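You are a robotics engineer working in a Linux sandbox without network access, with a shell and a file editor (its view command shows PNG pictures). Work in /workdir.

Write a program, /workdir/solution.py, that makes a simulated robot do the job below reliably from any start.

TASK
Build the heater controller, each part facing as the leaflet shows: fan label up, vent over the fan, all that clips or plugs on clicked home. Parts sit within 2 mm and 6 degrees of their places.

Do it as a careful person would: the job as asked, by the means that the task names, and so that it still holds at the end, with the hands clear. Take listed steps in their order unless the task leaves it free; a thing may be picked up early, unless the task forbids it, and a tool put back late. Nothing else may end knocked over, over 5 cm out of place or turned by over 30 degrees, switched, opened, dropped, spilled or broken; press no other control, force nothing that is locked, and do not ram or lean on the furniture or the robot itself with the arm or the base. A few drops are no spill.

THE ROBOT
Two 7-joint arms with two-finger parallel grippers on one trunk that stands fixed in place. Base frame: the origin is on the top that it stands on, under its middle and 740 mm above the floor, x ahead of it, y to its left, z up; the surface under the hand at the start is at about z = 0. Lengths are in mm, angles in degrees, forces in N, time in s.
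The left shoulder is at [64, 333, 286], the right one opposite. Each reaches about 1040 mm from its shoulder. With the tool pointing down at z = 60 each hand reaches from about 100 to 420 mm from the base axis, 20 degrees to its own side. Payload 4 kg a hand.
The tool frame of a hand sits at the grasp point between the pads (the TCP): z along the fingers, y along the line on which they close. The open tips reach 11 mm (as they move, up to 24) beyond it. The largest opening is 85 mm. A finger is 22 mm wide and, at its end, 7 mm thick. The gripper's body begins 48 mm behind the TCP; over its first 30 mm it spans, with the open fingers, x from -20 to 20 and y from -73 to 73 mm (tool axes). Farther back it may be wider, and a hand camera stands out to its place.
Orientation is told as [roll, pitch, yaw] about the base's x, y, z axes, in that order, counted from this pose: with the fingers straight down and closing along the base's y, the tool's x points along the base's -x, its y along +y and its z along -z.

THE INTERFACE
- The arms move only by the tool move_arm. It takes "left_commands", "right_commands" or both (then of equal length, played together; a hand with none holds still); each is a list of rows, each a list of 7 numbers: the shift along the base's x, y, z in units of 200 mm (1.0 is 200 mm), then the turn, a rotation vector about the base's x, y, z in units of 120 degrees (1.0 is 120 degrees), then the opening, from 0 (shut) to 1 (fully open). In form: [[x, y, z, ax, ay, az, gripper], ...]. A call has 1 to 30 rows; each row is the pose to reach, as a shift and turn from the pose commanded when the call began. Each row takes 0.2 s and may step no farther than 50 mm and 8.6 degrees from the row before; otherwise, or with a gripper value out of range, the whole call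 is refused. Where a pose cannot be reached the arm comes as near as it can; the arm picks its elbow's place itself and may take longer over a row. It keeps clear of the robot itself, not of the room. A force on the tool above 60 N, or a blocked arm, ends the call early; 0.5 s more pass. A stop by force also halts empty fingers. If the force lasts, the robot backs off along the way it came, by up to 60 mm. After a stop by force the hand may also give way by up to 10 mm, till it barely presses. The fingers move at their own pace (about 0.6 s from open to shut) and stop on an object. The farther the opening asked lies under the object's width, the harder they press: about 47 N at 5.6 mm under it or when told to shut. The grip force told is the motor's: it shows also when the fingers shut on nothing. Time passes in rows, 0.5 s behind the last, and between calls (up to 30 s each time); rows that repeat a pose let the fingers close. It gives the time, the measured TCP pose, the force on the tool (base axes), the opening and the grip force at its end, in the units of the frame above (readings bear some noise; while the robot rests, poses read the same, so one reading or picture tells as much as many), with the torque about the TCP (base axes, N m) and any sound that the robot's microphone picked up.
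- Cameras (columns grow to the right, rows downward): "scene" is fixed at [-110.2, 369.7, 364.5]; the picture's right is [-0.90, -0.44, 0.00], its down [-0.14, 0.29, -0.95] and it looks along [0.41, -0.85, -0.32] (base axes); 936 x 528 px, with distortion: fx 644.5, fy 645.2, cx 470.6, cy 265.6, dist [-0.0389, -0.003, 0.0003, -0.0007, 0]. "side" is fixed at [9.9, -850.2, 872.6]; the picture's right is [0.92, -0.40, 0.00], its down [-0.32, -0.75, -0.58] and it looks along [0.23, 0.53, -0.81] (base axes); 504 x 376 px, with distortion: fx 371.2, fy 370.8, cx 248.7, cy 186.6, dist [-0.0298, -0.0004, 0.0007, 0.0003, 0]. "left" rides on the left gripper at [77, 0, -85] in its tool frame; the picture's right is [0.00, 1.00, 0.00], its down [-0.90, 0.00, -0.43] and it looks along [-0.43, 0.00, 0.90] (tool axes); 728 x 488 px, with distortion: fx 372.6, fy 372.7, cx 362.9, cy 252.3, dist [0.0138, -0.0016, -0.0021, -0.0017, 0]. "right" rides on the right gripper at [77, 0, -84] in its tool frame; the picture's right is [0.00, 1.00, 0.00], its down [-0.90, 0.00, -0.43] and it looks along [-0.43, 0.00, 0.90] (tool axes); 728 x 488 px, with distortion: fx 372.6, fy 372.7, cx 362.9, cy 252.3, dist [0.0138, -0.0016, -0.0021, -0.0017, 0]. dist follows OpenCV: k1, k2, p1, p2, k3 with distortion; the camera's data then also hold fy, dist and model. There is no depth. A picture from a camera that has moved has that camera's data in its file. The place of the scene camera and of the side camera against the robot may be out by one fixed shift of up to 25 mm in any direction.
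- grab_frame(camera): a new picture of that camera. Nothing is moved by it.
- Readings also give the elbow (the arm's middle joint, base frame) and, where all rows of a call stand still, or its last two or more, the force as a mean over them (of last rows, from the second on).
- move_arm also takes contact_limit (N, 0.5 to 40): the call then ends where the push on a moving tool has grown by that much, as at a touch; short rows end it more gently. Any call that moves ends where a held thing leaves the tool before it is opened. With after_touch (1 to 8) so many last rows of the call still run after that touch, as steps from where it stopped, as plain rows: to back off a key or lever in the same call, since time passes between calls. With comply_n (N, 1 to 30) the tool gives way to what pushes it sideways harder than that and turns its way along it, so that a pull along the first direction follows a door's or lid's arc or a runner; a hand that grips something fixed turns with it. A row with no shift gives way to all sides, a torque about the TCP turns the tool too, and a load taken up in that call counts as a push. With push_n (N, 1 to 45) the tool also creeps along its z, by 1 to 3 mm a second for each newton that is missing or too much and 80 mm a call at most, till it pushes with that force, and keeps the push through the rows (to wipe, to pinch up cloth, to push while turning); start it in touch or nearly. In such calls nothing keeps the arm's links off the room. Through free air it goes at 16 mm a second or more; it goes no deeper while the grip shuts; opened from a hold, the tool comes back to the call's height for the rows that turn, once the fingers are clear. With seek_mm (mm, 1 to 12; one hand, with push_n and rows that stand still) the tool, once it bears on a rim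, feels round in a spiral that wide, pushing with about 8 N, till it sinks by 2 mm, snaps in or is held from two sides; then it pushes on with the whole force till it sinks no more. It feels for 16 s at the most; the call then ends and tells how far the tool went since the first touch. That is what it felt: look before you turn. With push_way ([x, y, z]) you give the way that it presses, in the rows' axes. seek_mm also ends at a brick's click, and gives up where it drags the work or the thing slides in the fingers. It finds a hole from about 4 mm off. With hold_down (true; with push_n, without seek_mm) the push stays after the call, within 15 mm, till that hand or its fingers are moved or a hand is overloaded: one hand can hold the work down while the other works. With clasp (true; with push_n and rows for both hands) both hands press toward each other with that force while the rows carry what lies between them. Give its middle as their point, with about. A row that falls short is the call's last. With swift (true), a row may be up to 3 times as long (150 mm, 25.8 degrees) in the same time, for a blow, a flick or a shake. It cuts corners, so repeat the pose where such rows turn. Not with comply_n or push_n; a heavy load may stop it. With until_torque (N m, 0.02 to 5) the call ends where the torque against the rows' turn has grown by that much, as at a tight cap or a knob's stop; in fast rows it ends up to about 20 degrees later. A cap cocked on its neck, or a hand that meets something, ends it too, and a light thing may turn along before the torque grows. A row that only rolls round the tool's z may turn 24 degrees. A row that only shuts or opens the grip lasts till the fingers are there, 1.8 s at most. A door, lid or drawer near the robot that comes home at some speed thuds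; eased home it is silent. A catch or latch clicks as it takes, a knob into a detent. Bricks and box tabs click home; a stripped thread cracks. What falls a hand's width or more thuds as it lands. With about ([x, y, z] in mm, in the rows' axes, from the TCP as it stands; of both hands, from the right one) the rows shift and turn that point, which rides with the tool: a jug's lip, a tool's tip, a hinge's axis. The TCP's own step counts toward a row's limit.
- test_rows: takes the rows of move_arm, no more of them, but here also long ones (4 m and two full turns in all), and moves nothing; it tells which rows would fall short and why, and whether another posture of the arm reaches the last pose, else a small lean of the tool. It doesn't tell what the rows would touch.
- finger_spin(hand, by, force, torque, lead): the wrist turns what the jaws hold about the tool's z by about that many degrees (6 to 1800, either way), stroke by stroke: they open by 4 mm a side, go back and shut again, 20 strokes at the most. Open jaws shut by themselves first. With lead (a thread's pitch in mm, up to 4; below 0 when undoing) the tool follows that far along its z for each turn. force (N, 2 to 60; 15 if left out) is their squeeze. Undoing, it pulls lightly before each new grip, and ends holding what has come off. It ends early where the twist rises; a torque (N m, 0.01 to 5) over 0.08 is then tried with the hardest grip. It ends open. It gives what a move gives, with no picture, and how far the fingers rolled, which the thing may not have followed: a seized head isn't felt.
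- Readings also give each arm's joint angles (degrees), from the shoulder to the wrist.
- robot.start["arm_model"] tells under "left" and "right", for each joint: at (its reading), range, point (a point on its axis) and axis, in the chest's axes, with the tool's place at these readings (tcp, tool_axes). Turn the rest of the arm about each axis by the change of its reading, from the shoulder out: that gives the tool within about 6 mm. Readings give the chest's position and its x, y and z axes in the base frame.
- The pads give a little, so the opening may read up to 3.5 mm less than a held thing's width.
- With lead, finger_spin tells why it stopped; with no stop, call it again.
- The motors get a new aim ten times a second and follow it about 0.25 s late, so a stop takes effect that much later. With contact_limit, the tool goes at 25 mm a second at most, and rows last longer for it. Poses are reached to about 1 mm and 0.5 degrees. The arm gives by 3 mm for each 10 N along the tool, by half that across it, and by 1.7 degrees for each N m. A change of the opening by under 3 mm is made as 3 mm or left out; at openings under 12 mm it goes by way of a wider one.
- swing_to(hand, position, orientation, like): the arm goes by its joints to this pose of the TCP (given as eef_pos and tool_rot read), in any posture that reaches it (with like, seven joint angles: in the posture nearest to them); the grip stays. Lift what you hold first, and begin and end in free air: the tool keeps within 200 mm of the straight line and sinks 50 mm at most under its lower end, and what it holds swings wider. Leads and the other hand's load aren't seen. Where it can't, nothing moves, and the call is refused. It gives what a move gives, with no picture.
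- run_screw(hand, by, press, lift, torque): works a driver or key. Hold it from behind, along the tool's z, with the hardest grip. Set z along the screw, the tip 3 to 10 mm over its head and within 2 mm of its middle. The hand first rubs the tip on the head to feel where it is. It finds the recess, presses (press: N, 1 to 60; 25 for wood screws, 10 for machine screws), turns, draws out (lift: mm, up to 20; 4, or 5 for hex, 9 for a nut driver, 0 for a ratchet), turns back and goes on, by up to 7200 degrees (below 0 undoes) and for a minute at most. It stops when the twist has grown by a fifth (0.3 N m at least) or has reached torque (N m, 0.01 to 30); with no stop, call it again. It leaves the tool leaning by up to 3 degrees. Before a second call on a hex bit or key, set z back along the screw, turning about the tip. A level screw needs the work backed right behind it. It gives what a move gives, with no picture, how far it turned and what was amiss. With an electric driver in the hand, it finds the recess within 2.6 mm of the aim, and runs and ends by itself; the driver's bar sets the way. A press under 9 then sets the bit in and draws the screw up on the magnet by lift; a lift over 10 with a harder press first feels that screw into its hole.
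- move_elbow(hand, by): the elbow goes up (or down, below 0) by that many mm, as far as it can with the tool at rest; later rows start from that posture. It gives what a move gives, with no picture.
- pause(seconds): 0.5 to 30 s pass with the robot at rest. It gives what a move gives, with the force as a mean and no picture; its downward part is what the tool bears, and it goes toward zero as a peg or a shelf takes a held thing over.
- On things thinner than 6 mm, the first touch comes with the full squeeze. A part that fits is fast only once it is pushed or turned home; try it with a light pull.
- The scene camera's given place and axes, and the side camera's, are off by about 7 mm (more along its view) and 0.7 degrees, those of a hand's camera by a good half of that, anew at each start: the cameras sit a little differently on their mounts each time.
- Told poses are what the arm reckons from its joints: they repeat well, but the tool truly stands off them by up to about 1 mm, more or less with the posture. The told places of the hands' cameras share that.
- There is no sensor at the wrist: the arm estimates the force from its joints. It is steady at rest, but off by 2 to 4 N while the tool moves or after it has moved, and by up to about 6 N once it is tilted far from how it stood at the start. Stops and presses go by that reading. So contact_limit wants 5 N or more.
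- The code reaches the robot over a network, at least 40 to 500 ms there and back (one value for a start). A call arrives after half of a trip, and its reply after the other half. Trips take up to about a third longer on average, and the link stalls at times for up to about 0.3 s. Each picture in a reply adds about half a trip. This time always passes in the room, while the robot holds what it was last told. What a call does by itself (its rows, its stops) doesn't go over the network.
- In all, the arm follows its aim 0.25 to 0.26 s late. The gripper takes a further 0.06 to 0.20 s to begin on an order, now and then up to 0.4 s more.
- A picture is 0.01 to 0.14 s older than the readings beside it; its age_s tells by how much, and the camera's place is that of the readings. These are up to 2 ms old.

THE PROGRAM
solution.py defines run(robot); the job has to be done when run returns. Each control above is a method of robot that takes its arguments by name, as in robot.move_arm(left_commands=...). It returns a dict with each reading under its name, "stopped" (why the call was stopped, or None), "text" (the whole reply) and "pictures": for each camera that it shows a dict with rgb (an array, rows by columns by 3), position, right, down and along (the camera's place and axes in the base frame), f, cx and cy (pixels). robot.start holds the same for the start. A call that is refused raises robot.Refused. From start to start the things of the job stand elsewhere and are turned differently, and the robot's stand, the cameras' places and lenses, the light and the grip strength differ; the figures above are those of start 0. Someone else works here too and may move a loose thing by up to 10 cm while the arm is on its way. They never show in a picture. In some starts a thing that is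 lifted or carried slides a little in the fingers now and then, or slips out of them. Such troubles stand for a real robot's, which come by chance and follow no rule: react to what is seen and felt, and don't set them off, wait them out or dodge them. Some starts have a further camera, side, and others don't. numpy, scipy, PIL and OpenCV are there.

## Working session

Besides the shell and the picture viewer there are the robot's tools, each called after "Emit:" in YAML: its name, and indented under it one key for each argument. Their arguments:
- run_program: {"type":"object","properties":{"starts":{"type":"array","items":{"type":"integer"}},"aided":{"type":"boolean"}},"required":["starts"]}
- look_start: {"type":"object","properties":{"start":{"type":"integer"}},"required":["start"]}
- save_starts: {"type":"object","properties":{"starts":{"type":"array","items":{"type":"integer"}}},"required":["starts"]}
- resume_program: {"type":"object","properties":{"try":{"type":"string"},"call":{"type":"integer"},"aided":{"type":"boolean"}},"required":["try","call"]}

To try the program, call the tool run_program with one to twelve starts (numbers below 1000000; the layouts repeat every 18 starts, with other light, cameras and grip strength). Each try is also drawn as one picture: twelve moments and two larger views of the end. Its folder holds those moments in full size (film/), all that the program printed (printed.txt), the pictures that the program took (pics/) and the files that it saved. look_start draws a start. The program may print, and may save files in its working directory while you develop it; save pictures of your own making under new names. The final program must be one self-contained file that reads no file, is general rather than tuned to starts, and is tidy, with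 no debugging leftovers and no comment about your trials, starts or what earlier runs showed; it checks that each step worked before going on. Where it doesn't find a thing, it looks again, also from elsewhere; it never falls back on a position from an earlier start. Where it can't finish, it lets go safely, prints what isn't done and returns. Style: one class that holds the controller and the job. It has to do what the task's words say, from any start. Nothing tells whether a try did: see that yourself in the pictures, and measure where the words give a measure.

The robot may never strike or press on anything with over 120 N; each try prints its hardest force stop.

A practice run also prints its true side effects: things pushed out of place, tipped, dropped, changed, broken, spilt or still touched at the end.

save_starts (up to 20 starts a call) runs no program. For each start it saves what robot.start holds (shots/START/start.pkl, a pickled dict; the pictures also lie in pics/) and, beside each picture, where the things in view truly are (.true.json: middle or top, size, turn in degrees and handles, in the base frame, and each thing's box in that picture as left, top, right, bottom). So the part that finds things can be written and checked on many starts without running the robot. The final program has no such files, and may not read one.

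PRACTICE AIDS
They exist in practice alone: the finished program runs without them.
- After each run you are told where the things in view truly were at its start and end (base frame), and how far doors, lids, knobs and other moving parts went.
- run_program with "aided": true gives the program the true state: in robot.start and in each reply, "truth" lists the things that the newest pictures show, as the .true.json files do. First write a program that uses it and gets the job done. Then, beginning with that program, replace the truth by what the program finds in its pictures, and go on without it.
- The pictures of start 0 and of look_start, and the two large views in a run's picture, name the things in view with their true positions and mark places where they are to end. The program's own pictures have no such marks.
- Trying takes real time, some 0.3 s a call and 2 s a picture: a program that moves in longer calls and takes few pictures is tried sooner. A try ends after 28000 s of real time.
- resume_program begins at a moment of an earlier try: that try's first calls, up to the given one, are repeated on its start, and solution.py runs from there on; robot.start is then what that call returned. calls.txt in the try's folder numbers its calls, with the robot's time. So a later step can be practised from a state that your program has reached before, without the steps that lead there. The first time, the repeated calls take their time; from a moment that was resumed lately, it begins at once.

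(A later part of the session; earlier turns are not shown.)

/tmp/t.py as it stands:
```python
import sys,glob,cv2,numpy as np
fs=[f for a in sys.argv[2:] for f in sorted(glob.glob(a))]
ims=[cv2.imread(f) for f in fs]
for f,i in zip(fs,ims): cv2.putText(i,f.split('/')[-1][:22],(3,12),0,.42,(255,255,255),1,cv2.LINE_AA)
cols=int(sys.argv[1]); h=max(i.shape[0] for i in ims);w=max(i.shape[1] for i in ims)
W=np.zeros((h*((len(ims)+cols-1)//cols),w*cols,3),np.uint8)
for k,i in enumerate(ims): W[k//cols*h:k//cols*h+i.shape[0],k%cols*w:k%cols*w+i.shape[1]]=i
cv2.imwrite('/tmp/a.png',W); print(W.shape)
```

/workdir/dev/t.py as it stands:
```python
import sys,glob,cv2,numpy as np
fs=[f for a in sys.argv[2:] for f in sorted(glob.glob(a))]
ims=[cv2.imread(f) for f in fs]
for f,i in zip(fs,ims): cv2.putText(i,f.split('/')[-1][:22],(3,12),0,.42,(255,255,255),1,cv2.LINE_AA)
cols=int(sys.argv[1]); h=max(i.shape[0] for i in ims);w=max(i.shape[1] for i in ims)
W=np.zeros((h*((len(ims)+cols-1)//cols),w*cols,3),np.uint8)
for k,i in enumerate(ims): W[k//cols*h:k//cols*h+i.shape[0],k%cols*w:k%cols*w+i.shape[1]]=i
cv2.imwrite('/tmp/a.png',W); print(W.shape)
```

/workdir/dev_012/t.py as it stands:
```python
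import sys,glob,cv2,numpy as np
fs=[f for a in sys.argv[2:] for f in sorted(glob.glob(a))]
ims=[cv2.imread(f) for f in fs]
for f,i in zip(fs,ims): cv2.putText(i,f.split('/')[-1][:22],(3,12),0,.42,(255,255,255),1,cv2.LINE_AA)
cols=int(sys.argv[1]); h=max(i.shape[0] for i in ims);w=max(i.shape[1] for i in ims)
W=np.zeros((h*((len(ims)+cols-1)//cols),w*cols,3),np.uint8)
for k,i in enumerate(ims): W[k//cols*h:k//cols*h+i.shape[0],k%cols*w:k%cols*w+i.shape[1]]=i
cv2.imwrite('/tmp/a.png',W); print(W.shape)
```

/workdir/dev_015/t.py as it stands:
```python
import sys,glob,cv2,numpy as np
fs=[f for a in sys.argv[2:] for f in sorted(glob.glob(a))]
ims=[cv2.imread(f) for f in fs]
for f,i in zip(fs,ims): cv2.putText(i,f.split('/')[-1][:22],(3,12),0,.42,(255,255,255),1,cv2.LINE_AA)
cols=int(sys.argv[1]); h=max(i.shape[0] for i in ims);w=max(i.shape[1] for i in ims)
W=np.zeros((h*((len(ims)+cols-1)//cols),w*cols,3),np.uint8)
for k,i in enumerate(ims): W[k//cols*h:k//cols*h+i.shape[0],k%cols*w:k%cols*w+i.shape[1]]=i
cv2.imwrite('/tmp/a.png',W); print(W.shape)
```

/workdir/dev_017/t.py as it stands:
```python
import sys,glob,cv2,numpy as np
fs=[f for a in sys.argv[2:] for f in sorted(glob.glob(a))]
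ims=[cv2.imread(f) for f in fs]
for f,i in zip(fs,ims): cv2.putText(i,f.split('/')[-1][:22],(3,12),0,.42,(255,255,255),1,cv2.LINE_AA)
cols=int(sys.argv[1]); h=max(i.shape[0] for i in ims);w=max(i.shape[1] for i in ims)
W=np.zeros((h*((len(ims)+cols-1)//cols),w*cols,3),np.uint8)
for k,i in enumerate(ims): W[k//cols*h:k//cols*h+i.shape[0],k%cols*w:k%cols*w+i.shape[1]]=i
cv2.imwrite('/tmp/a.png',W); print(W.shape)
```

```bash
cd /workdir && sed -n '/== spacer/,/== board/p' runs/017_start38/log.txt | tail -n +22 | cut -c1-250; echo; awk '/== relay/{n++} n==2' runs/017_start18/log.txt | sed '/== radio/,$d' | cut -c1-330
```

```text
   elbow left t=179.6 [8.0, 46.5, 1.4, 81.3, -1.3, 51.9, -81.4]
  v17 refit spacer s=0.69 d [ 0.34 -0.69  0.  ] 0.0 z 0.05
  v18 held spacer slide=-0.7 q=0.55 gap 12.0
  v18 refit assembly s=0.58 d [-0.33 -0.32 -1.32] 0.1 z 0.29
  push [-0.15  0.19] 19.2:0 17.0:0 14.9:-0 6.7:0 -0.3:1 -0.3:8 -0.3:14 | left [-0.55  0.49 -0.34] [1. 0. 0.]
  v19 refit assembly s=0.75 d [-0.12  0.1   0.11] 0.01 z 0.4
  v19 seated spacer q=0.74 a=0.77 [-0.14  0.39  0.  ] 0.0
== spacer #147 t=211.2 real=293
   elbow left t=222.5 [-71.6, 25.5, 27.5, 90.5, -12.3, 67.1, -73.4]
 PLAN #152 spacer right dir=90 tilt=-25 cost=7.0 direct spin -30 [102. 269.  28.] -> [185. 120.  34.]
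  v20 refit spacer s=0.47 d [-0.03  0.74  0.  ] 0.0 z 0.05
   test_rows: right hand would fall short: row 1, 2 (row 1: the arm would meet the robot's body; short by 35.0 mm and 0.0 degrees; another posture of the arm reaches the last pose)
   test_rows: right hand would fall short: row 1, 2 (row 1: the arm would meet the robot's body; short by 35.0 mm and 0.0 degrees; another posture of the arm reaches the last pose)
   test_rows: right hand would fall short: row 1, 2 (row 1: the arm would meet the robot's body; short by 35.0 mm and 0.0 degrees; another posture of the arm reaches the last pose)
   test_rows: right hand would fall short: row 1, 2, 3 (row 1: the arm would meet the robot's body; short by 27.0 mm and 0.0 degrees; another posture of the arm reaches the last pose)
   test_rows: right hand would fall short: row 1, 2, 3 (row 1: the arm would meet the robot's body; short by 27.0 mm and 0.0 degrees; another posture of the arm reaches the last pose)
   test_rows: right hand would fall short: row 1, 2, 3 (row 1: the arm would meet the robot's body; short by 27.0 mm and 0.0 degrees; another posture of the arm reaches the last pose)
  TROUBLE there is no free way for the right hand
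   #167 t=237.9 {} [101.2, 269.4, 49.0] F [-1.0, -2.2, -1.1] gap 12.0 STOP: None  ('SHORT', [87.8, 46.9, 16.7, 96.1, -60.6, 33.5, -86.4])
   test_rows: right hand would fall short: row 1, 2, 3, 4 (row 1: the arm would meet the robot's body; short by 27.0 mm and 0.0 degrees; another posture of the arm reaches the last pose)
   test_rows: right hand would fall short: row 1, 2, 3, 4 (row 1: the arm would meet the robot's body; short by 38.0 mm and 0.0 degrees; another posture of the arm reaches the last pose)
   test_rows: right hand would fall short: row 1, 2, 3, 4, 5, 6 (row 1: the arm would meet the robot's body; short by 33.0 mm and 0.0 degrees; another posture of the arm reaches the last pose)
   test_rows: right hand would fall short: row 1, 2, 3, 9 (row 1: the arm would meet the robot's body; short by 28.0 mm and 0.0 degrees; another posture of the arm reaches the last pose)
   test_rows: right hand would fall short: row 1, 2, 3, 4 (row 1: the arm would meet the robot's body; short by 27.0 mm and 0.0 degrees; another posture of the arm reaches the last pose)
  v21 staged spacer slide=-1.4 q=0.40 gap 12.0
  push 5.1:2 2.5:2 0.6:1 -0.5:4 -0.5:8 | left [ 0.06  0.51 -0.5 ] [1. 1. 3.]
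   #229 t=260.5 {} [101.3, 269.1, 51.0] F [-1.3, -1.0, -1.1] gap 18.5 STOP: None  ('SHORT', [93.0, 48.0, 25.5, 96.1, -66.9, 39.0, -82.6])
  TROUBLE the right arm fell short
   elbow right t=262.4 [96.2, 44.9, 30.9, 95.0, -63.5, 44.1, -87.4]
   elbow right t=265.9 [89.2, 46.6, 19.1, 80.2, -16.7, 56.1, -106.7]
   elbow right t=277.9 [83.9, 46.2, -16.3, 81.5, 14.4, 54.6, 116.3]
  v23 INSPECT spacer 0.51 views 2 [ 99. 273.   0.] up [ 0. -0.  1.] was [ 0. -0.  1.]
 PLAN #243 spacer right dir=105 tilt=-25 cost=6.4 direct spin -15 [102. 269.  28.] -> [184. 122.  34.]
   elbow right t=293.1 [79.8, 44.2, 5.0, 93.6, -42.9, 32.2, -97.3]
  v24 refit spacer s=0.46 d [-0.4   0.38  0.  ] 0.0 z 0.05
   #250 t=297.9 {} [101.1, 269.2, 69.3] F [-1.7, -0.6, -1.3] gap 19.5 STOP: None  ('SHORT', [79.4, 44.6, 4.4, 93.8, -43.5, 31.7, -96.5])
  TROUBLE there is no free way for the right hand
   #264 t=308.8 {} [101.3, 269.4, 48.6] F [-1.4, -0.8, 1.5] gap 12.0 STOP: None  ('SHORT', [78.3, 46.8, 2.6, 94.2, -44.9, 29.0, -94.2])
  v25 staged spacer slide=-1.0 q=0.20 gap 12.0
   #318 t=321.2 {} [102.6, 268.2, 66.3] F [-1.0, 0.1, 0.4] gap 12.0 STOP: None  ('SHORT', [79.6, 45.0, 4.9, 93.7, -43.8, 31.9, -96.4])
  TROUBLE the right arm fell short
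  v26 staged spacer slide=-1.1 q=0.72 gap 12.0
  push 4.9:-2 2.3:-1 0.6:0 -0.6:1 -0.6:6 | left [-0.39  0.09 -0.55] [-0.  0.  0.]
   elbow right t=348.3 [94.3, 48.1, -22.8, 79.8, 20.4, 56.2, 18.5]
  v29 INSPECT spacer 0.65 views 3 [-76. 182.   0.] up [ 0. -0.  1.] was [ 0. -0.  1.]
 PLAN #346 spacer right dir=225 tilt=0 cost=0.5 direct spin -135 [-76. 182.  28.] -> [180. 119.  33.]
  v30 refit spacer s=0.71 d [0.05 0.08 0.  ] 0.0 z 0.05
  v31 held spacer slide=-0.6 q=0.55 gap 12.0
  v31 refit assembly s=0.67 d [0.31 0.14 0.93] -0.2 z 1.33
  push [ 0.23 -0.19] 19.0:2 16.9:0 15.0:2 6.3:1 -0.7:1 -1.7:3 -1.8:8 -1.8:12 | left [-0.47 -0.29 -1.68] [1. 2. 4.]
  v32 refit assembly s=0.76 d [ 0.24  0.16 -0.06] -0.08 z 1.27
  v32 seated spacer q=0.76 a=0.71 [-0.1  -0.05  0.  ] 0.0
== board #379 t=386.6 real=483

== relay #483 t=809.6 real=853
 PLAN #484 relay right dir=90 tilt=0 cost=11.7 stage roll 0 [ 414. -392.   28.] -> [287. -83.  28.]
  v49 refit relay s=0.71 d [0.35 0.41 0.  ] 0.01 z 8.0
  v50 staged relay slide=-0.1 q=0.64 gap 18.7
  push 5.4:1 2.6:1 0.7:1 -0.3:5 | left [ 0.1   0.39 -0.32] [-0. -0.  2.]
 PLAN #508 relay right dir=90 tilt=-39 cost=8.0 stage roll 90 [293. -73.  27.] -> [ 288. -107.   28.]
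  v51 refit relay s=0.81 d [0.58 0.32 0.  ] -0.08 z 8.0
   elbow right t=873.4 [-33.6, 58.3, -42.6, 139.0, -70.5, 15.0, 174.9]
  v52 staged relay slide=0.5 q=0.61 gap 18.7
   #526 t=879.5 {} [287.4, -106.7, 34.6] F [-0.3, 3.9, 1.0] gap 0.0 STOP: stopped in row 1 (right hand): the held thing left the tool; the commanded pose is now the measured one  
  TROUBLE the right arm was stopped: stopped in row 1 (right hand): the held thing left the tool; the commanded pose is now the measured one
   elbow right t=884.1 [-29.9, 53.4, -37.3, 139.2, -72.4, 21.4, 175.7]
  v53 NOTICED relay 0.65 [ 289. -111.    0.] up [0. 0. 1.]
   elbow right t=900.7 [59.3, 25.1, 20.9, 122.5, -14.8, 35.1, 12.0]
   elbow right t=908.3 [65.1, 24.4, 35.1, 127.8, -24.8, 34.1, -51.8]
  v56 INSPECT relay 0.57 views 3 [ 290. -114.    0.] up [0. 0. 1.] was [0. 0. 1.]
 PLAN #548 relay right dir=270 tilt=0 cost=1.2 direct spin 0 [ 290. -114.   37.] -> [ 326. -354.   55.]
   elbow right t=915.4 [59.3, 24.6, 21.1, 128.9, -17.5, 29.4, -65.7]
  v57 refit relay s=0.53 d [ 2.26 -1.9   0.  ] 0.76 z 0.0
  v58 held relay slide=0.6 q=0.35 gap 19.1
  v58 refit assembly s=0.72 d [-0.12 -0.1  -0.16] -0.01 z 0.09
  v58 refit board s=0.68 d [ 0.08 -0.03  0.  ] -0.52 z 15.09
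   #562 t=932.8 {'contact_limit': 15} [325.6, -354.8, 74.5] F [-0.2, 3.7, -1.4] gap 18.7 STOP: stopped in row 1 (right hand): the force on the tool changed by as much as was asked; the commanded pose now l  
  TROUBLE the right arm was stopped: stopped in row 1 (right hand): the force on the tool changed by as much as was asked; the commanded pose now lies on the row's line, as far along as the tool got
  v59 staged relay slide=0.4 q=0.35 gap 18.7
  push 5.2:-0 3.1:1 0.6:1 0.1:4 0.1:12 | left [-0.33 -0.    0.1 ] [ 1. -0.  2.]
  v62 INSPECT relay 0.56 views 3 [283. -86.   0.] up [-0. -0.  1.] was [0. 0. 1.]
 PLAN #589 relay right dir=270 tilt=0 cost=1.7 direct spin 0 [283. -86.  37.] -> [ 326. -354.   54.]
   elbow right t=972.9 [34.6, 26.6, -16.8, 125.3, 14.6, 30.2, 76.9]
  v63 refit relay s=0.51 d [-3.46  2.51  0.  ] -5.52 z 0.0
   elbow right t=997.0 [25.6, 20.5, 39.0, 137.2, -26.5, 29.1, -55.6]
  v64 held relay slide=0.1 q=0.31 gap 19.1
  v64 refit assembly s=0.75 d [0.17 0.06 0.09] -0.03 z 0.18
  v64 refit board s=0.68 d [ 0.01 -0.07  0.  ] 0.09 z 15.18
   #608 t=1001.9 {'contact_limit': 15} [325.6, -354.6, 75.8] F [0.5, 1.6, -0.1] gap 19.1 STOP: stopped in row 1 (right hand): the force on the tool changed by as much as was asked; the commanded pose now l  
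  TROUBLE the right arm was stopped: stopped in row 1 (right hand): the force on the tool changed by as much as was asked; the commanded pose now lies on the row's line, as far along as the tool got
  v65 staged relay slide=-0.3 q=0.22 gap 19.1
  push 4.9:-0 2.6:-1 0.5:-0 0.4:5 | left [-0.12  0.77  0.5 ] [-0.  1.  1.]
  v68 INSPECT relay 0.57 views 3 [282. -84.   0.] up [ 0. -0.  1.] was [-0.  0.  1.]
 PLAN #634 relay right dir=90 tilt=0 cost=1.7 direct spin 0 [282. -84.  37.] -> [ 326. -354.   55.]
  v69 refit relay s=0.53 d [ 1.94 -1.69  0.  ] 1.46 z 0.0
   #648 t=1061.5 {} [337.7, -217.7, 92.7] F [-0.3, 3.1, -0.3] gap 0.0 STOP: stopped in row 11 (right hand): the held thing left the tool; the commanded pose is now the measured one  
  TROUBLE the right arm was stopped: stopped in row 11 (right hand): the held thing left the tool; the commanded pose is now the measured one
  v70 NOTICED relay 0.56 [ 277. -202.    0.] up [0. 0. 1.]
  v73 INSPECT relay 0.58 views 3 [ 274. -203.    0.] up [ 0. -0.  1.] was [0. 0. 1.]
 PLAN #668 relay right dir=270 tilt=-6 cost=2.3 direct spin 0 [ 276. -204.   38.] -> [ 326. -357.   56.]
  v74 refit relay s=0.49 d [ 2.73 -0.95  0.  ] 0.77 z 0.0
  TROUBLE the fingers did not close on it
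  v75 NOTICED relay 0.54 [ 279. -198.    0.] up [0. 0. 1.]
  v78 INSPECT relay 0.55 views 3 [ 275. -198.    0.] up [ 0. -0.  1.] was [0. 0. 1.]
 PLAN #695 relay right dir=90 tilt=6 cost=2.4 direct spin 0 [ 278. -199.   38.] -> [ 326. -357.   56.]
   elbow right t=1143.9 [11.0, 22.1, -17.9, 135.4, 4.2, 27.3, 124.7]
  v79 refit relay s=0.57 d [-2.31  1.37  0.  ] -0.75 z 0.0
  v80 held relay slide=0.7 q=0.64 gap 18.7
  v80 refit assembly s=0.61 d [-0.11  0.36  0.67] 0.23 z 0.85
  v80 refit board s=0.64 d [0.32 0.03 0.  ] -0.23 z 15.85
  push [-0.04 -0.6 ] 7.5:1 5.7:4 5.7:11 5.7:16 | left [0.06 0.2  5.75] [ 1. -1.  1.]
  v81 held relay slide=0.8 q=0.44 gap 18.7
  v81 refit assembly s=0.63 d [ 0.21 -0.01 -0.35] -0.14 z 0.51
  v81 refit board s=0.57 d [-0.08  0.08  0.  ] 0.06 z 15.51
  push [0.26 0.23] 6.9:0 6.0:4 6.0:9 6.0:15 6.0:20 | left [0.66 0.03 5.99] [0. 1. 0.]
  v82 held relay slide=0.8 q=0.43 gap 18.7
  v82 refit assembly s=0.66 d [-0.15  0.06  0.04] 0.08 z 0.55
  v82 refit board s=0.59 d [-0.02  0.1   0.  ] 0.05 z 15.55
  push [ 0.06 -0.02] 7.1:0 6.1:5 6.1:11 6.1:17 | left [ 0.56 -0.62  6.05] [ 1.  0. -0.]
  v83 held relay slide=0.9 q=0.50 gap 18.7
  v83 refit assembly s=0.63 d [ 0.04 -0.08 -0.01] 0.01 z 0.54
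  v83 refit board s=0.57 d [-0.01 -0.14  0.  ] -0.17 z 15.54
  push [-0.17 -0.49] 7.9:1 6.1:3 6.1:9 6.0:15 6.0:20 | left [ 0.03 -0.89  6.06] [-0.  0.  1.]
  v84 held relay slide=0.7 q=0.53 gap 18.7
  v84 refit assembly s=0.62 d [ 0.07 -0.13 -0.15] -0.07 z 0.4
  v84 refit board s=0.57 d [-0.02 -0.01  0.  ] -0.04 z 15.4
  push [-0.77 -0.38] 7.0:1 6.4:4 6.4:12 6.4:18 | left [-0.27 -0.38  6.4 ] [-0.  1.  1.]
  v85 held relay slide=0.7 q=0.50 gap 18.7
  v85 refit assembly s=0.62 d [0.14 0.06 0.13] 0.06 z 0.53
  v85 refit board s=0.56 d [ 0.02 -0.05  0.  ] 0.04 z 15.53
  push [0.03 0.02] 7.3:0 6.1:3 6.1:9 6.0:14 6.0:20 | left [-0.27  0.02  6.07] [1. 1. 1.]
  v86 held relay slide=0.9 q=0.40 gap 18.7
  v86 refit assembly s=0.67 d [-0.16 -0.16 -0.15] -0.07 z 0.37
  v86 refit board s=0.63 d [0.02 0.06 0.  ] 0.09 z 15.37
  push [-0.   -0.08] 7.2:-0 6.3:3 6.2:11 6.2:17 | left [ 0.1  -0.38  6.33] [-0.  1. -0.]
  TROUBLE it does not go in
  v87 staged relay slide=0.9 q=0.38 gap 18.7
  push 4.7:1 2.5:1 0.3:0 0.2:5 | left [0.68 0.42 0.2 ] [-0.  1.  1.]
   elbow right t=1310.4 [64.1, 25.7, 29.2, 123.4, -21.8, 35.8, -39.3]
  v90 INSPECT relay 0.56 views 3 [287. -89.   0.] up [-0.  0.  1.] was [ 0. -0.  1.]
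 PLAN #825 relay right dir=270 tilt=0 cost=2.1 direct spin -180 [289. -91.  37.] -> [ 326. -357.   55.]
  v91 refit relay s=0.47 d [-2.04  2.02  0.  ] -0.39 z 0.0
  TROUBLE the fingers did not close on it
  v92 NOTICED relay 0.73 [299. -95.   8.] up [1. 0. 0.]
  v95 INSPECT relay 0.70 views 3 [299. -95.   8.] up [-1.  0.  0.] was [1. 0. 0.]
 PLAN #855 relay right dir=270 tilt=-45 cost=8.0 stage roll 90 [277. -77.  26.] -> [ 293. -104.   29.]
  v96 refit relay s=0.65 d [-1.06  0.08  0.  ] -1.61 z 8.0
   elbow right t=1388.5 [-1.8, 43.6, -10.8, 126.2, -52.0, 44.1, 161.3]
  v97 staged relay slide=0.1 q=0.55 gap 19.1
  push 4.4:-0 2.5:-0 1.3:3 1.3:9 | left [-0.25 -0.01  1.26] [ 1. -0.  0.]
 PLAN #881 relay right dir=90 tilt=6 cost=3.2 direct spin 180 [285. -89.  38.] -> [ 326. -355.   56.]
   elbow right t=1413.2 [74.0, 27.9, 29.4, 124.8, -13.8, 33.4, -95.2]
  v98 refit relay s=0.65 d [-0.28  0.43  0.  ] 0.91 z 0.0
   elbow right t=1427.9 [22.3, 18.8, 25.8, 137.2, -4.4, 25.4, -84.2]
  v99 held relay slide=0.3 q=0.57 gap 19.1
  v99 refit assembly s=0.70 d [ 0.27 -0.22 -0.37] -0.1 z 0.01
  v99 refit board s=0.67 d [-0.04 -0.09  0.  ] 0.26 z 15.01
  push [0.44 0.2 ] 7.3:0 6.4:3 5.3:8 4.8:12 3.9:17 3.0:20 2.1:22 -0.5:21<snap> | left [ 0.64  0.3  -0.41] [-1. -1.  2.]
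  v100 refit assembly s=0.69 d [ 1.11 -0.12 -0.13] -0.34 z -0.12
  v100 seated relay q=0.84 a=0.92 [-0.61  0.26  0.  ] 0.4
```

```bash
cd /workdir/runs/017_start18 && ls o05[2-9]* o06* o07* o080* | tr '\n' ' '; cd /workdir; python3 dev/t.py 5 runs/017_start18/o05{2_held,4_insp,5_insp,6_insp,7_relay,8_held}.png runs/017_start18/o0{63_relay,64_held,71_insp,72_insp,73_insp,74_relay,79_relay,80_held,91_relay}.png
```

```text
o052_held.png o053_noticed.png o054_insp.png o055_insp.png o056_insp.png o057_relay.png o058_assembly.png o058_board.png o058_held.png o059_held.png o060_insp.png o061_insp.png o062_insp.png o063_relay.png o064_assembly.png o064_board.png o064_held.png o065_held.png o066_insp.png o067_insp.png o068_insp.png o069_relay.png o070_noticed.png o071_insp.png o072_insp.png o073_insp.png o074_relay.png o075_noticed.png o076_insp.png o077_insp.png o078_insp.png o079_relay.png o080_assembly.png o080_board.png o080_held.png (1260, 2060, 3)
```

View /tmp/a.png

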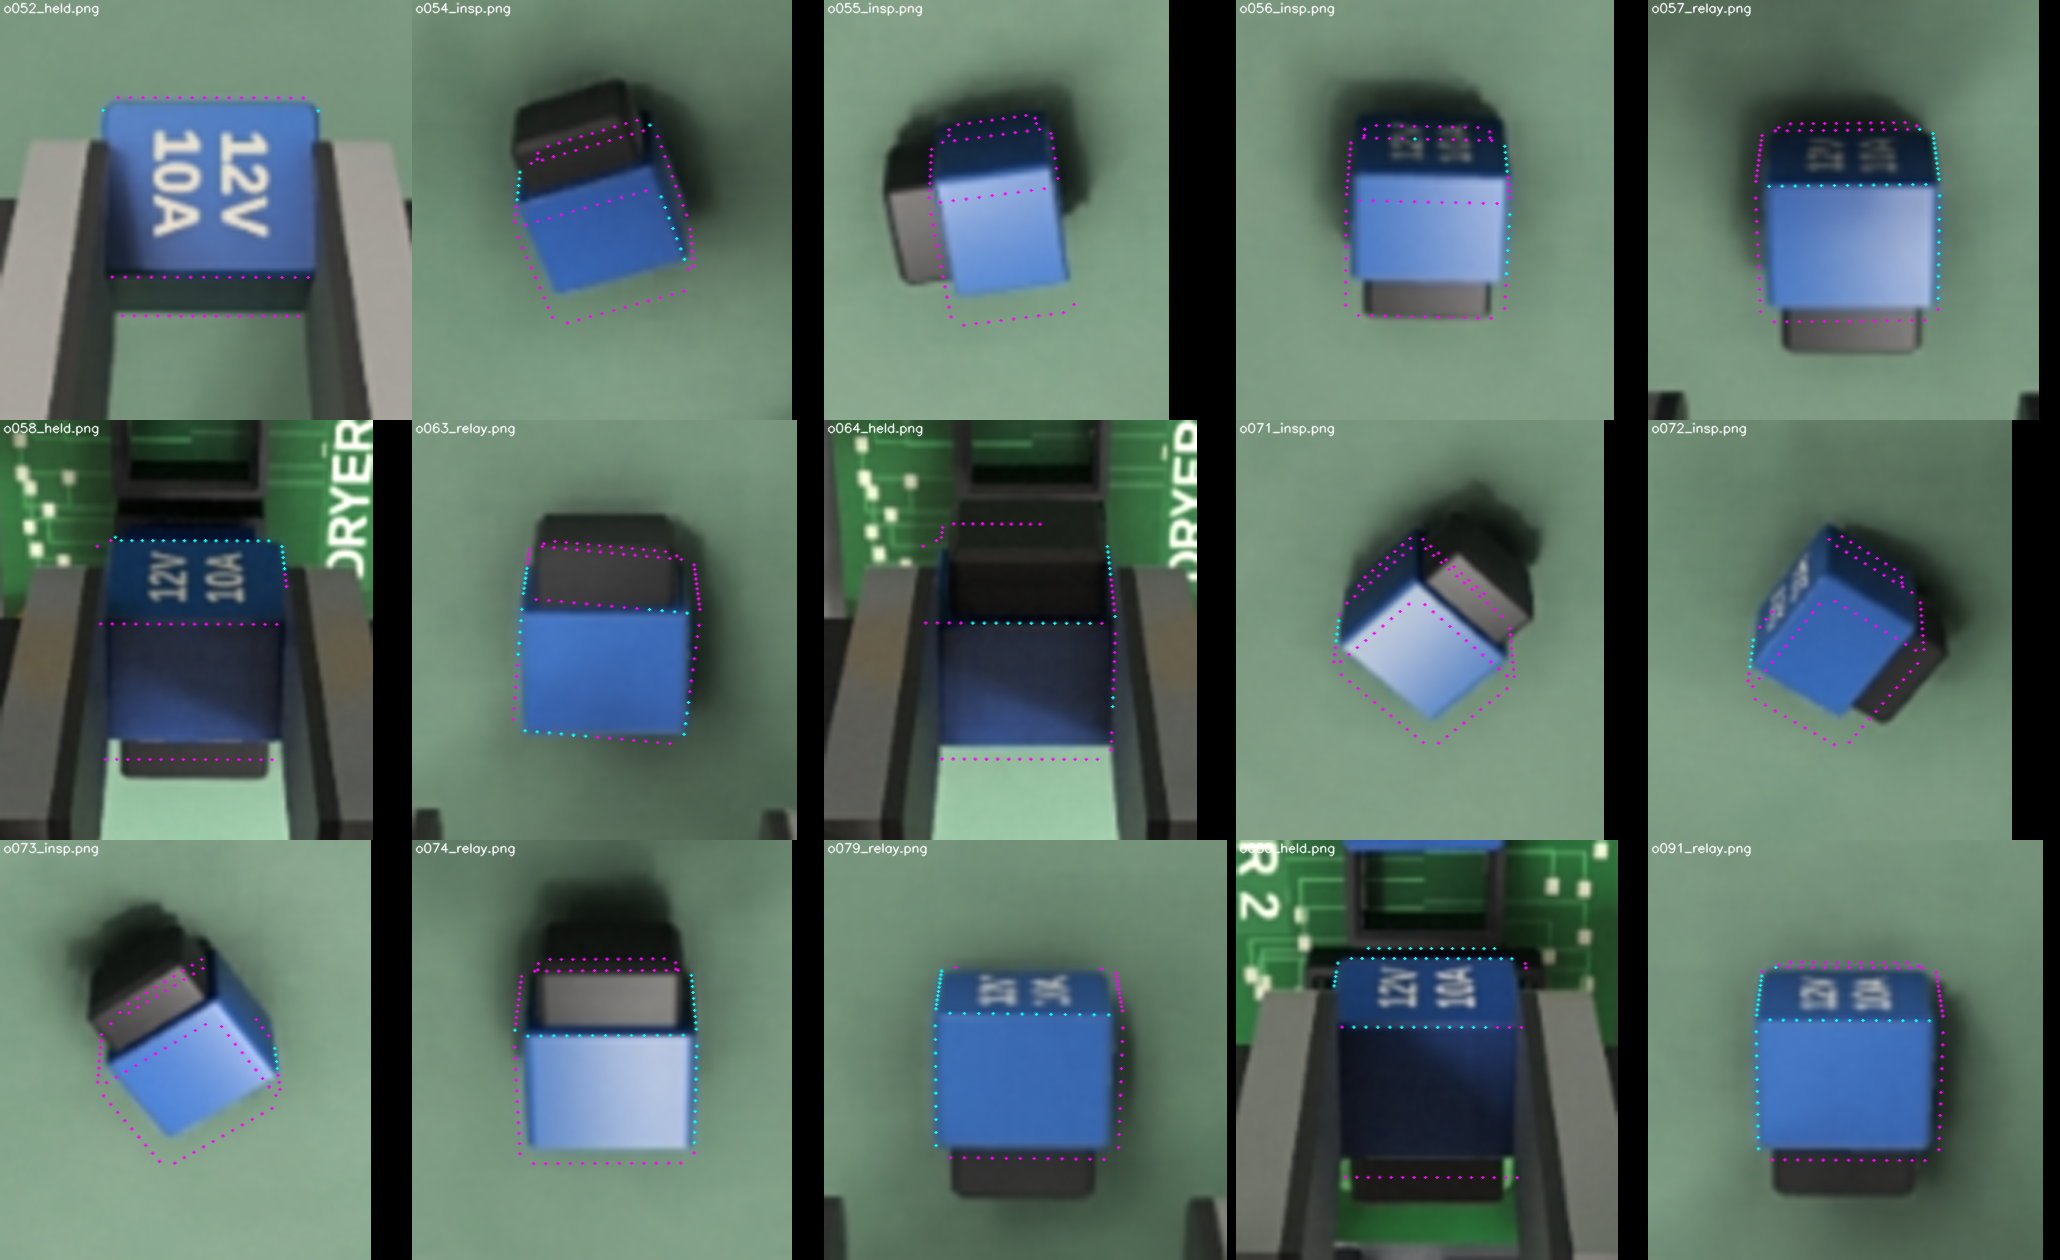

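```bash
cd /workdir && cat dev/e7.py dev/off.py; nproc; grep -c INSPECT runs/01[2-7]*/log.txt | awk -F: '$2>0' | tr '\n' ' '
```

```text
exec(open('dev/off.py').read())
ims=[]
for run,ks,name in [('015_start15',(43,44,45),'clip'),('015_start15',(38,39,40),'clip'),('015_start15',(51,52,53),'clip'),('015_start13',(562,563,564),'clip'),('015_start13',(579,580,581),'clip'),('015_start13',(567,568,569),'clip'),('015_start15',(262,263,264),'sensor'),('015_start13',(30,31,32),'spacer')]:
    V=[vload(f'runs/{run}/v{k:03d}.pkl') for k in ks]; v=V[-1]
    th=min((t for t in v.things if t.name==name and not t.seat),key=lambda t:np.linalg.norm((t.T-v.tool)[:2,3]))
    o=others_of(v,th); s,T=identify(V,name,th.T,o)
    ev=[round(sum(holes_seen(w,th.kind.solids,U,o) for w in V)) for U in [T]+[T@shift(z=bounds(th.kind.solids)[1][2])@turn('x',180)]]
    print(run,ks,name,round(s,2),'up',T[2,:3],'axis',T[:3,2],ev)
    ims+=[draw(w,th.kind.solids,T,o,size=260,pad=8) for w in V]
tile(ims,6)
import sys,glob,pickle,json,time
exec(''.join(open('dev/p_%s.py'%n).read() for n in ('head','parts','vision','find','hand')))
NAMES={'controller base':'base','controller board':'board','cooling fan':'fan','power module':'power','humidity sensor':'sensor','board spacer':'spacer'}
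def truth(l):
    out=[]
    for f in glob.glob(f'shots/{l%18}/pics/*.true.json'):
        for t in json.load(open(f))['things']:
            if not any(t['name']==o['name'] and np.allclose(t['centre'],o['centre'],atol=2) for o in out): out.append(t)
    return out
if 0:
    import collections
    print(collections.Counter(t['name'] for l in range(18) for t in truth(l)))
    for l in range(18):
        s=pickle.load(open(f'shots/{l}/start.pkl','rb'))
        print(l,s['left_eef_pos'],s['left_tool_rot'][2],s['right_eef_pos'],s['right_tool_rot'][2],list(s['pictures']),[np.round(s['pictures'][c]['position']).tolist() for c in ('scene','side') if c in s['pictures']])
NOM=twist(np.r_[77,0,-84.5,-19.983,-20.003,88.43])
STARTS=[0,1,2,3,4,6,8,10,12,14]
def toolT(rd,h): return pose(Rotation.from_euler('xyz',rd[h+'_tool_rot'],degrees=True).as_matrix()@np.diag([-1.,1,-1]),rd[h+'_eef_pos'])
def told(p): return pose(np.array([p['right'],p['down'],p['along']]).T,p['position'])
def tile(ims,cols,out='/tmp/a.png'):
    ims=[np.dstack([i]*3) if i.ndim==2 else i for i in ims]
    h=max(i.shape[0] for i in ims);w=max(i.shape[1] for i in ims)
    W=np.zeros((h*((len(ims)+cols-1)//cols),w*cols,3),np.uint8)
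    for k,i in enumerate(ims): W[k//cols*h:k//cols*h+i.shape[0],k%cols*w:k%cols*w+i.shape[1]]=np.clip(i,0,255)
    cv2.imwrite(out,W[...,::-1])
def raw(n):
    s=pickle.load(open(f'shots/{n}/start.pkl','rb')); out=[]
    for h in('left','right'):
        for f in sorted(glob.glob(f'runs/006_start{n}/sv_{h}?.pkl')):
            p=pickle.load(open(f,'rb')); out.append((h,p,p['reading']))
    for c,p in s['pictures'].items(): out.append((c,p,s))
    return out

_P=np.array(sum([rod('unknown',100,0,340,60,y) for y in(330,-330)],[])+rod('unknown',96,0,62)+rod('unknown',72,62,92)+box('unknown',184,56,88,114,-15),float)
def fingers(g): return np.array(sum([box('unknown',24,16,-30,13,0,s*(g/2+7))+box('unknown',34,44,-90,-22,0,s*(g/2+16)) for s in (1,-1)],[]))
def views(n,hands_only=True):
    out=[]
    for c,p,rd in raw(n):
        if c not in('left','right') and hands_only: continue
        v=make_view(p,told(p)); v.hand=c; v.blind=[(POSTS,np.eye(4))]
        if c in('left','right'): v.tool=toolT(rd,c); v.T=v.tool@NOM; v.gap=rd[c+'_finger_gap']
        if c in('left','right'): v.blind.append((finger_solids(rd[c+'_finger_gap']),toolT(rd,c)))
        out.append(v)
    return out

def alike(kind,T,ref):
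    """T turned by the kind's symmetry to be nearest to ref"""
    c=[T@turn('z',a) for a in (np.arange(kind.turns)*360/kind.turns if kind.turns else np.arange(0,360,2))]
    return min(c,key=lambda c:-np.trace(c[:3,:3].T@ref[:3,:3]))
def things_of(n,V):
    D=sorted(pickle.load(open(f'/tmp/det{n}.pkl','rb')),key=lambda d:-d[0]); C=[]
    for s,name,T,iv in D:
        if s<.4: continue
        k=KINDS[name]; m=middle_of(k.solids,T)
        for c in C:
            if np.linalg.norm(c.m-m)<28:
                if c.name==name:
                    T=alike(k,T,c.T)
                    if apart(T,c.T)[1]<15: c.sightings.append((s,V[iv],T))
                break
        else: C.append(SimpleNamespace(name=name,kind=k,m=m,T=T,sightings=[(s,V[iv],T)]))
    out=[]
    for name,k in KINDS.items(): out+=[c for c in C if c.name==name][:max(1,len(k.seats))]
    return out

def vload(f):
    d=pickle.load(open(f,'rb')); p=dict(d['pic']); p['rgb']=cv2.imdecode(p['rgb'],1); h=d['hand']
    v=make_view(p,toolT(d['state'],h)@d['mount'][h],d['white']); v.hand=h; v.tool=toolT(d['state'],h); v.gap=d['state'][h+'_finger_gap']
    v.fixtures=[(BOARD_REST,T) for s,T in d['fixtures'] if len(s)<5]; v.blind=[(POSTS,np.eye(4)),(np.r_[finger_solids(v.gap),KNUCKLES],v.tool)]; v.d=d
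    v.things=[part(n,T,s) for n,T,s in d['things']]; v.held=None
    if d['held'] and isinstance(d['held'][0],str): v.held=SimpleNamespace(name=d['held'][0],kind=KINDS[d['held'][0]],T=v.tool@d['held'][1])
    elif d['held']: v.held=v.things[d['held'][0]]; v.held.T=v.tool@d['held'][1]
    return v
def others_of(v,th): return [(t.kind.solids,t.T) for t in v.things if t is not th]+v.fixtures
def draw(v,solids,T,others,size=420,pad=25,shades=None):
    c=project(v,apply(T,corners(solids))); lo=np.clip(c.min(0)-pad,0,v.size-20).astype(int); hi=np.clip(c.max(0)+pad,lo+19,v.size).astype(int)
    s=size/max(hi-lo)
    im=cv2.resize(np.clip(v.rgb[lo[1]:hi[1],lo[0]:hi[0]],0,255).astype(np.uint8),None,fx=s,fy=s,interpolation=cv2.INTER_CUBIC)
    try:
        e=predict_edges(v,solids,T,others,*([] if shades is None else [shades])); at=project(v,apply(T,e.points)); match_edges(e,T,2.5); er=edge_error(e,T)
        for p,w,r in zip(at,e.weight,er):
            q=(p-lo+.5)*s-.5; cv2.circle(im,(int(q[0]*16),int(q[1]*16)),16,(0,255,255) if w>.5 and abs(r)<.7 else (255,0,255) if w>.5 else (255,255,0),-1,cv2.LINE_AA,4)
    except Exception as ex: print(ex)
    return im
np.set_printoptions(suppress=True,precision=2,linewidth=200)
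2
runs/015_start11/log.txt:103 runs/015_start13/log.txt:25 runs/015_start15/log.txt:64 runs/015_start2/log.txt:4 runs/016_start16/log.txt:1 runs/016_start17/log.txt:1 runs/016_start20/log.txt:4 runs/016_start23/log.txt:6 runs/016_start25/log.txt:1 runs/016_start26/log.txt:3 runs/016_start27/log.txt:1 runs/016_start33/log.txt:1 runs/017_start18/log.txt:9 runs/017_start19/log.txt:1 runs/017_start21/log.txt:29 runs/017_start22/log.txt:1 runs/017_start34/log.txt:4 runs/017_start38/log.txt:11 runs/017_start41/log.txt:2 
```

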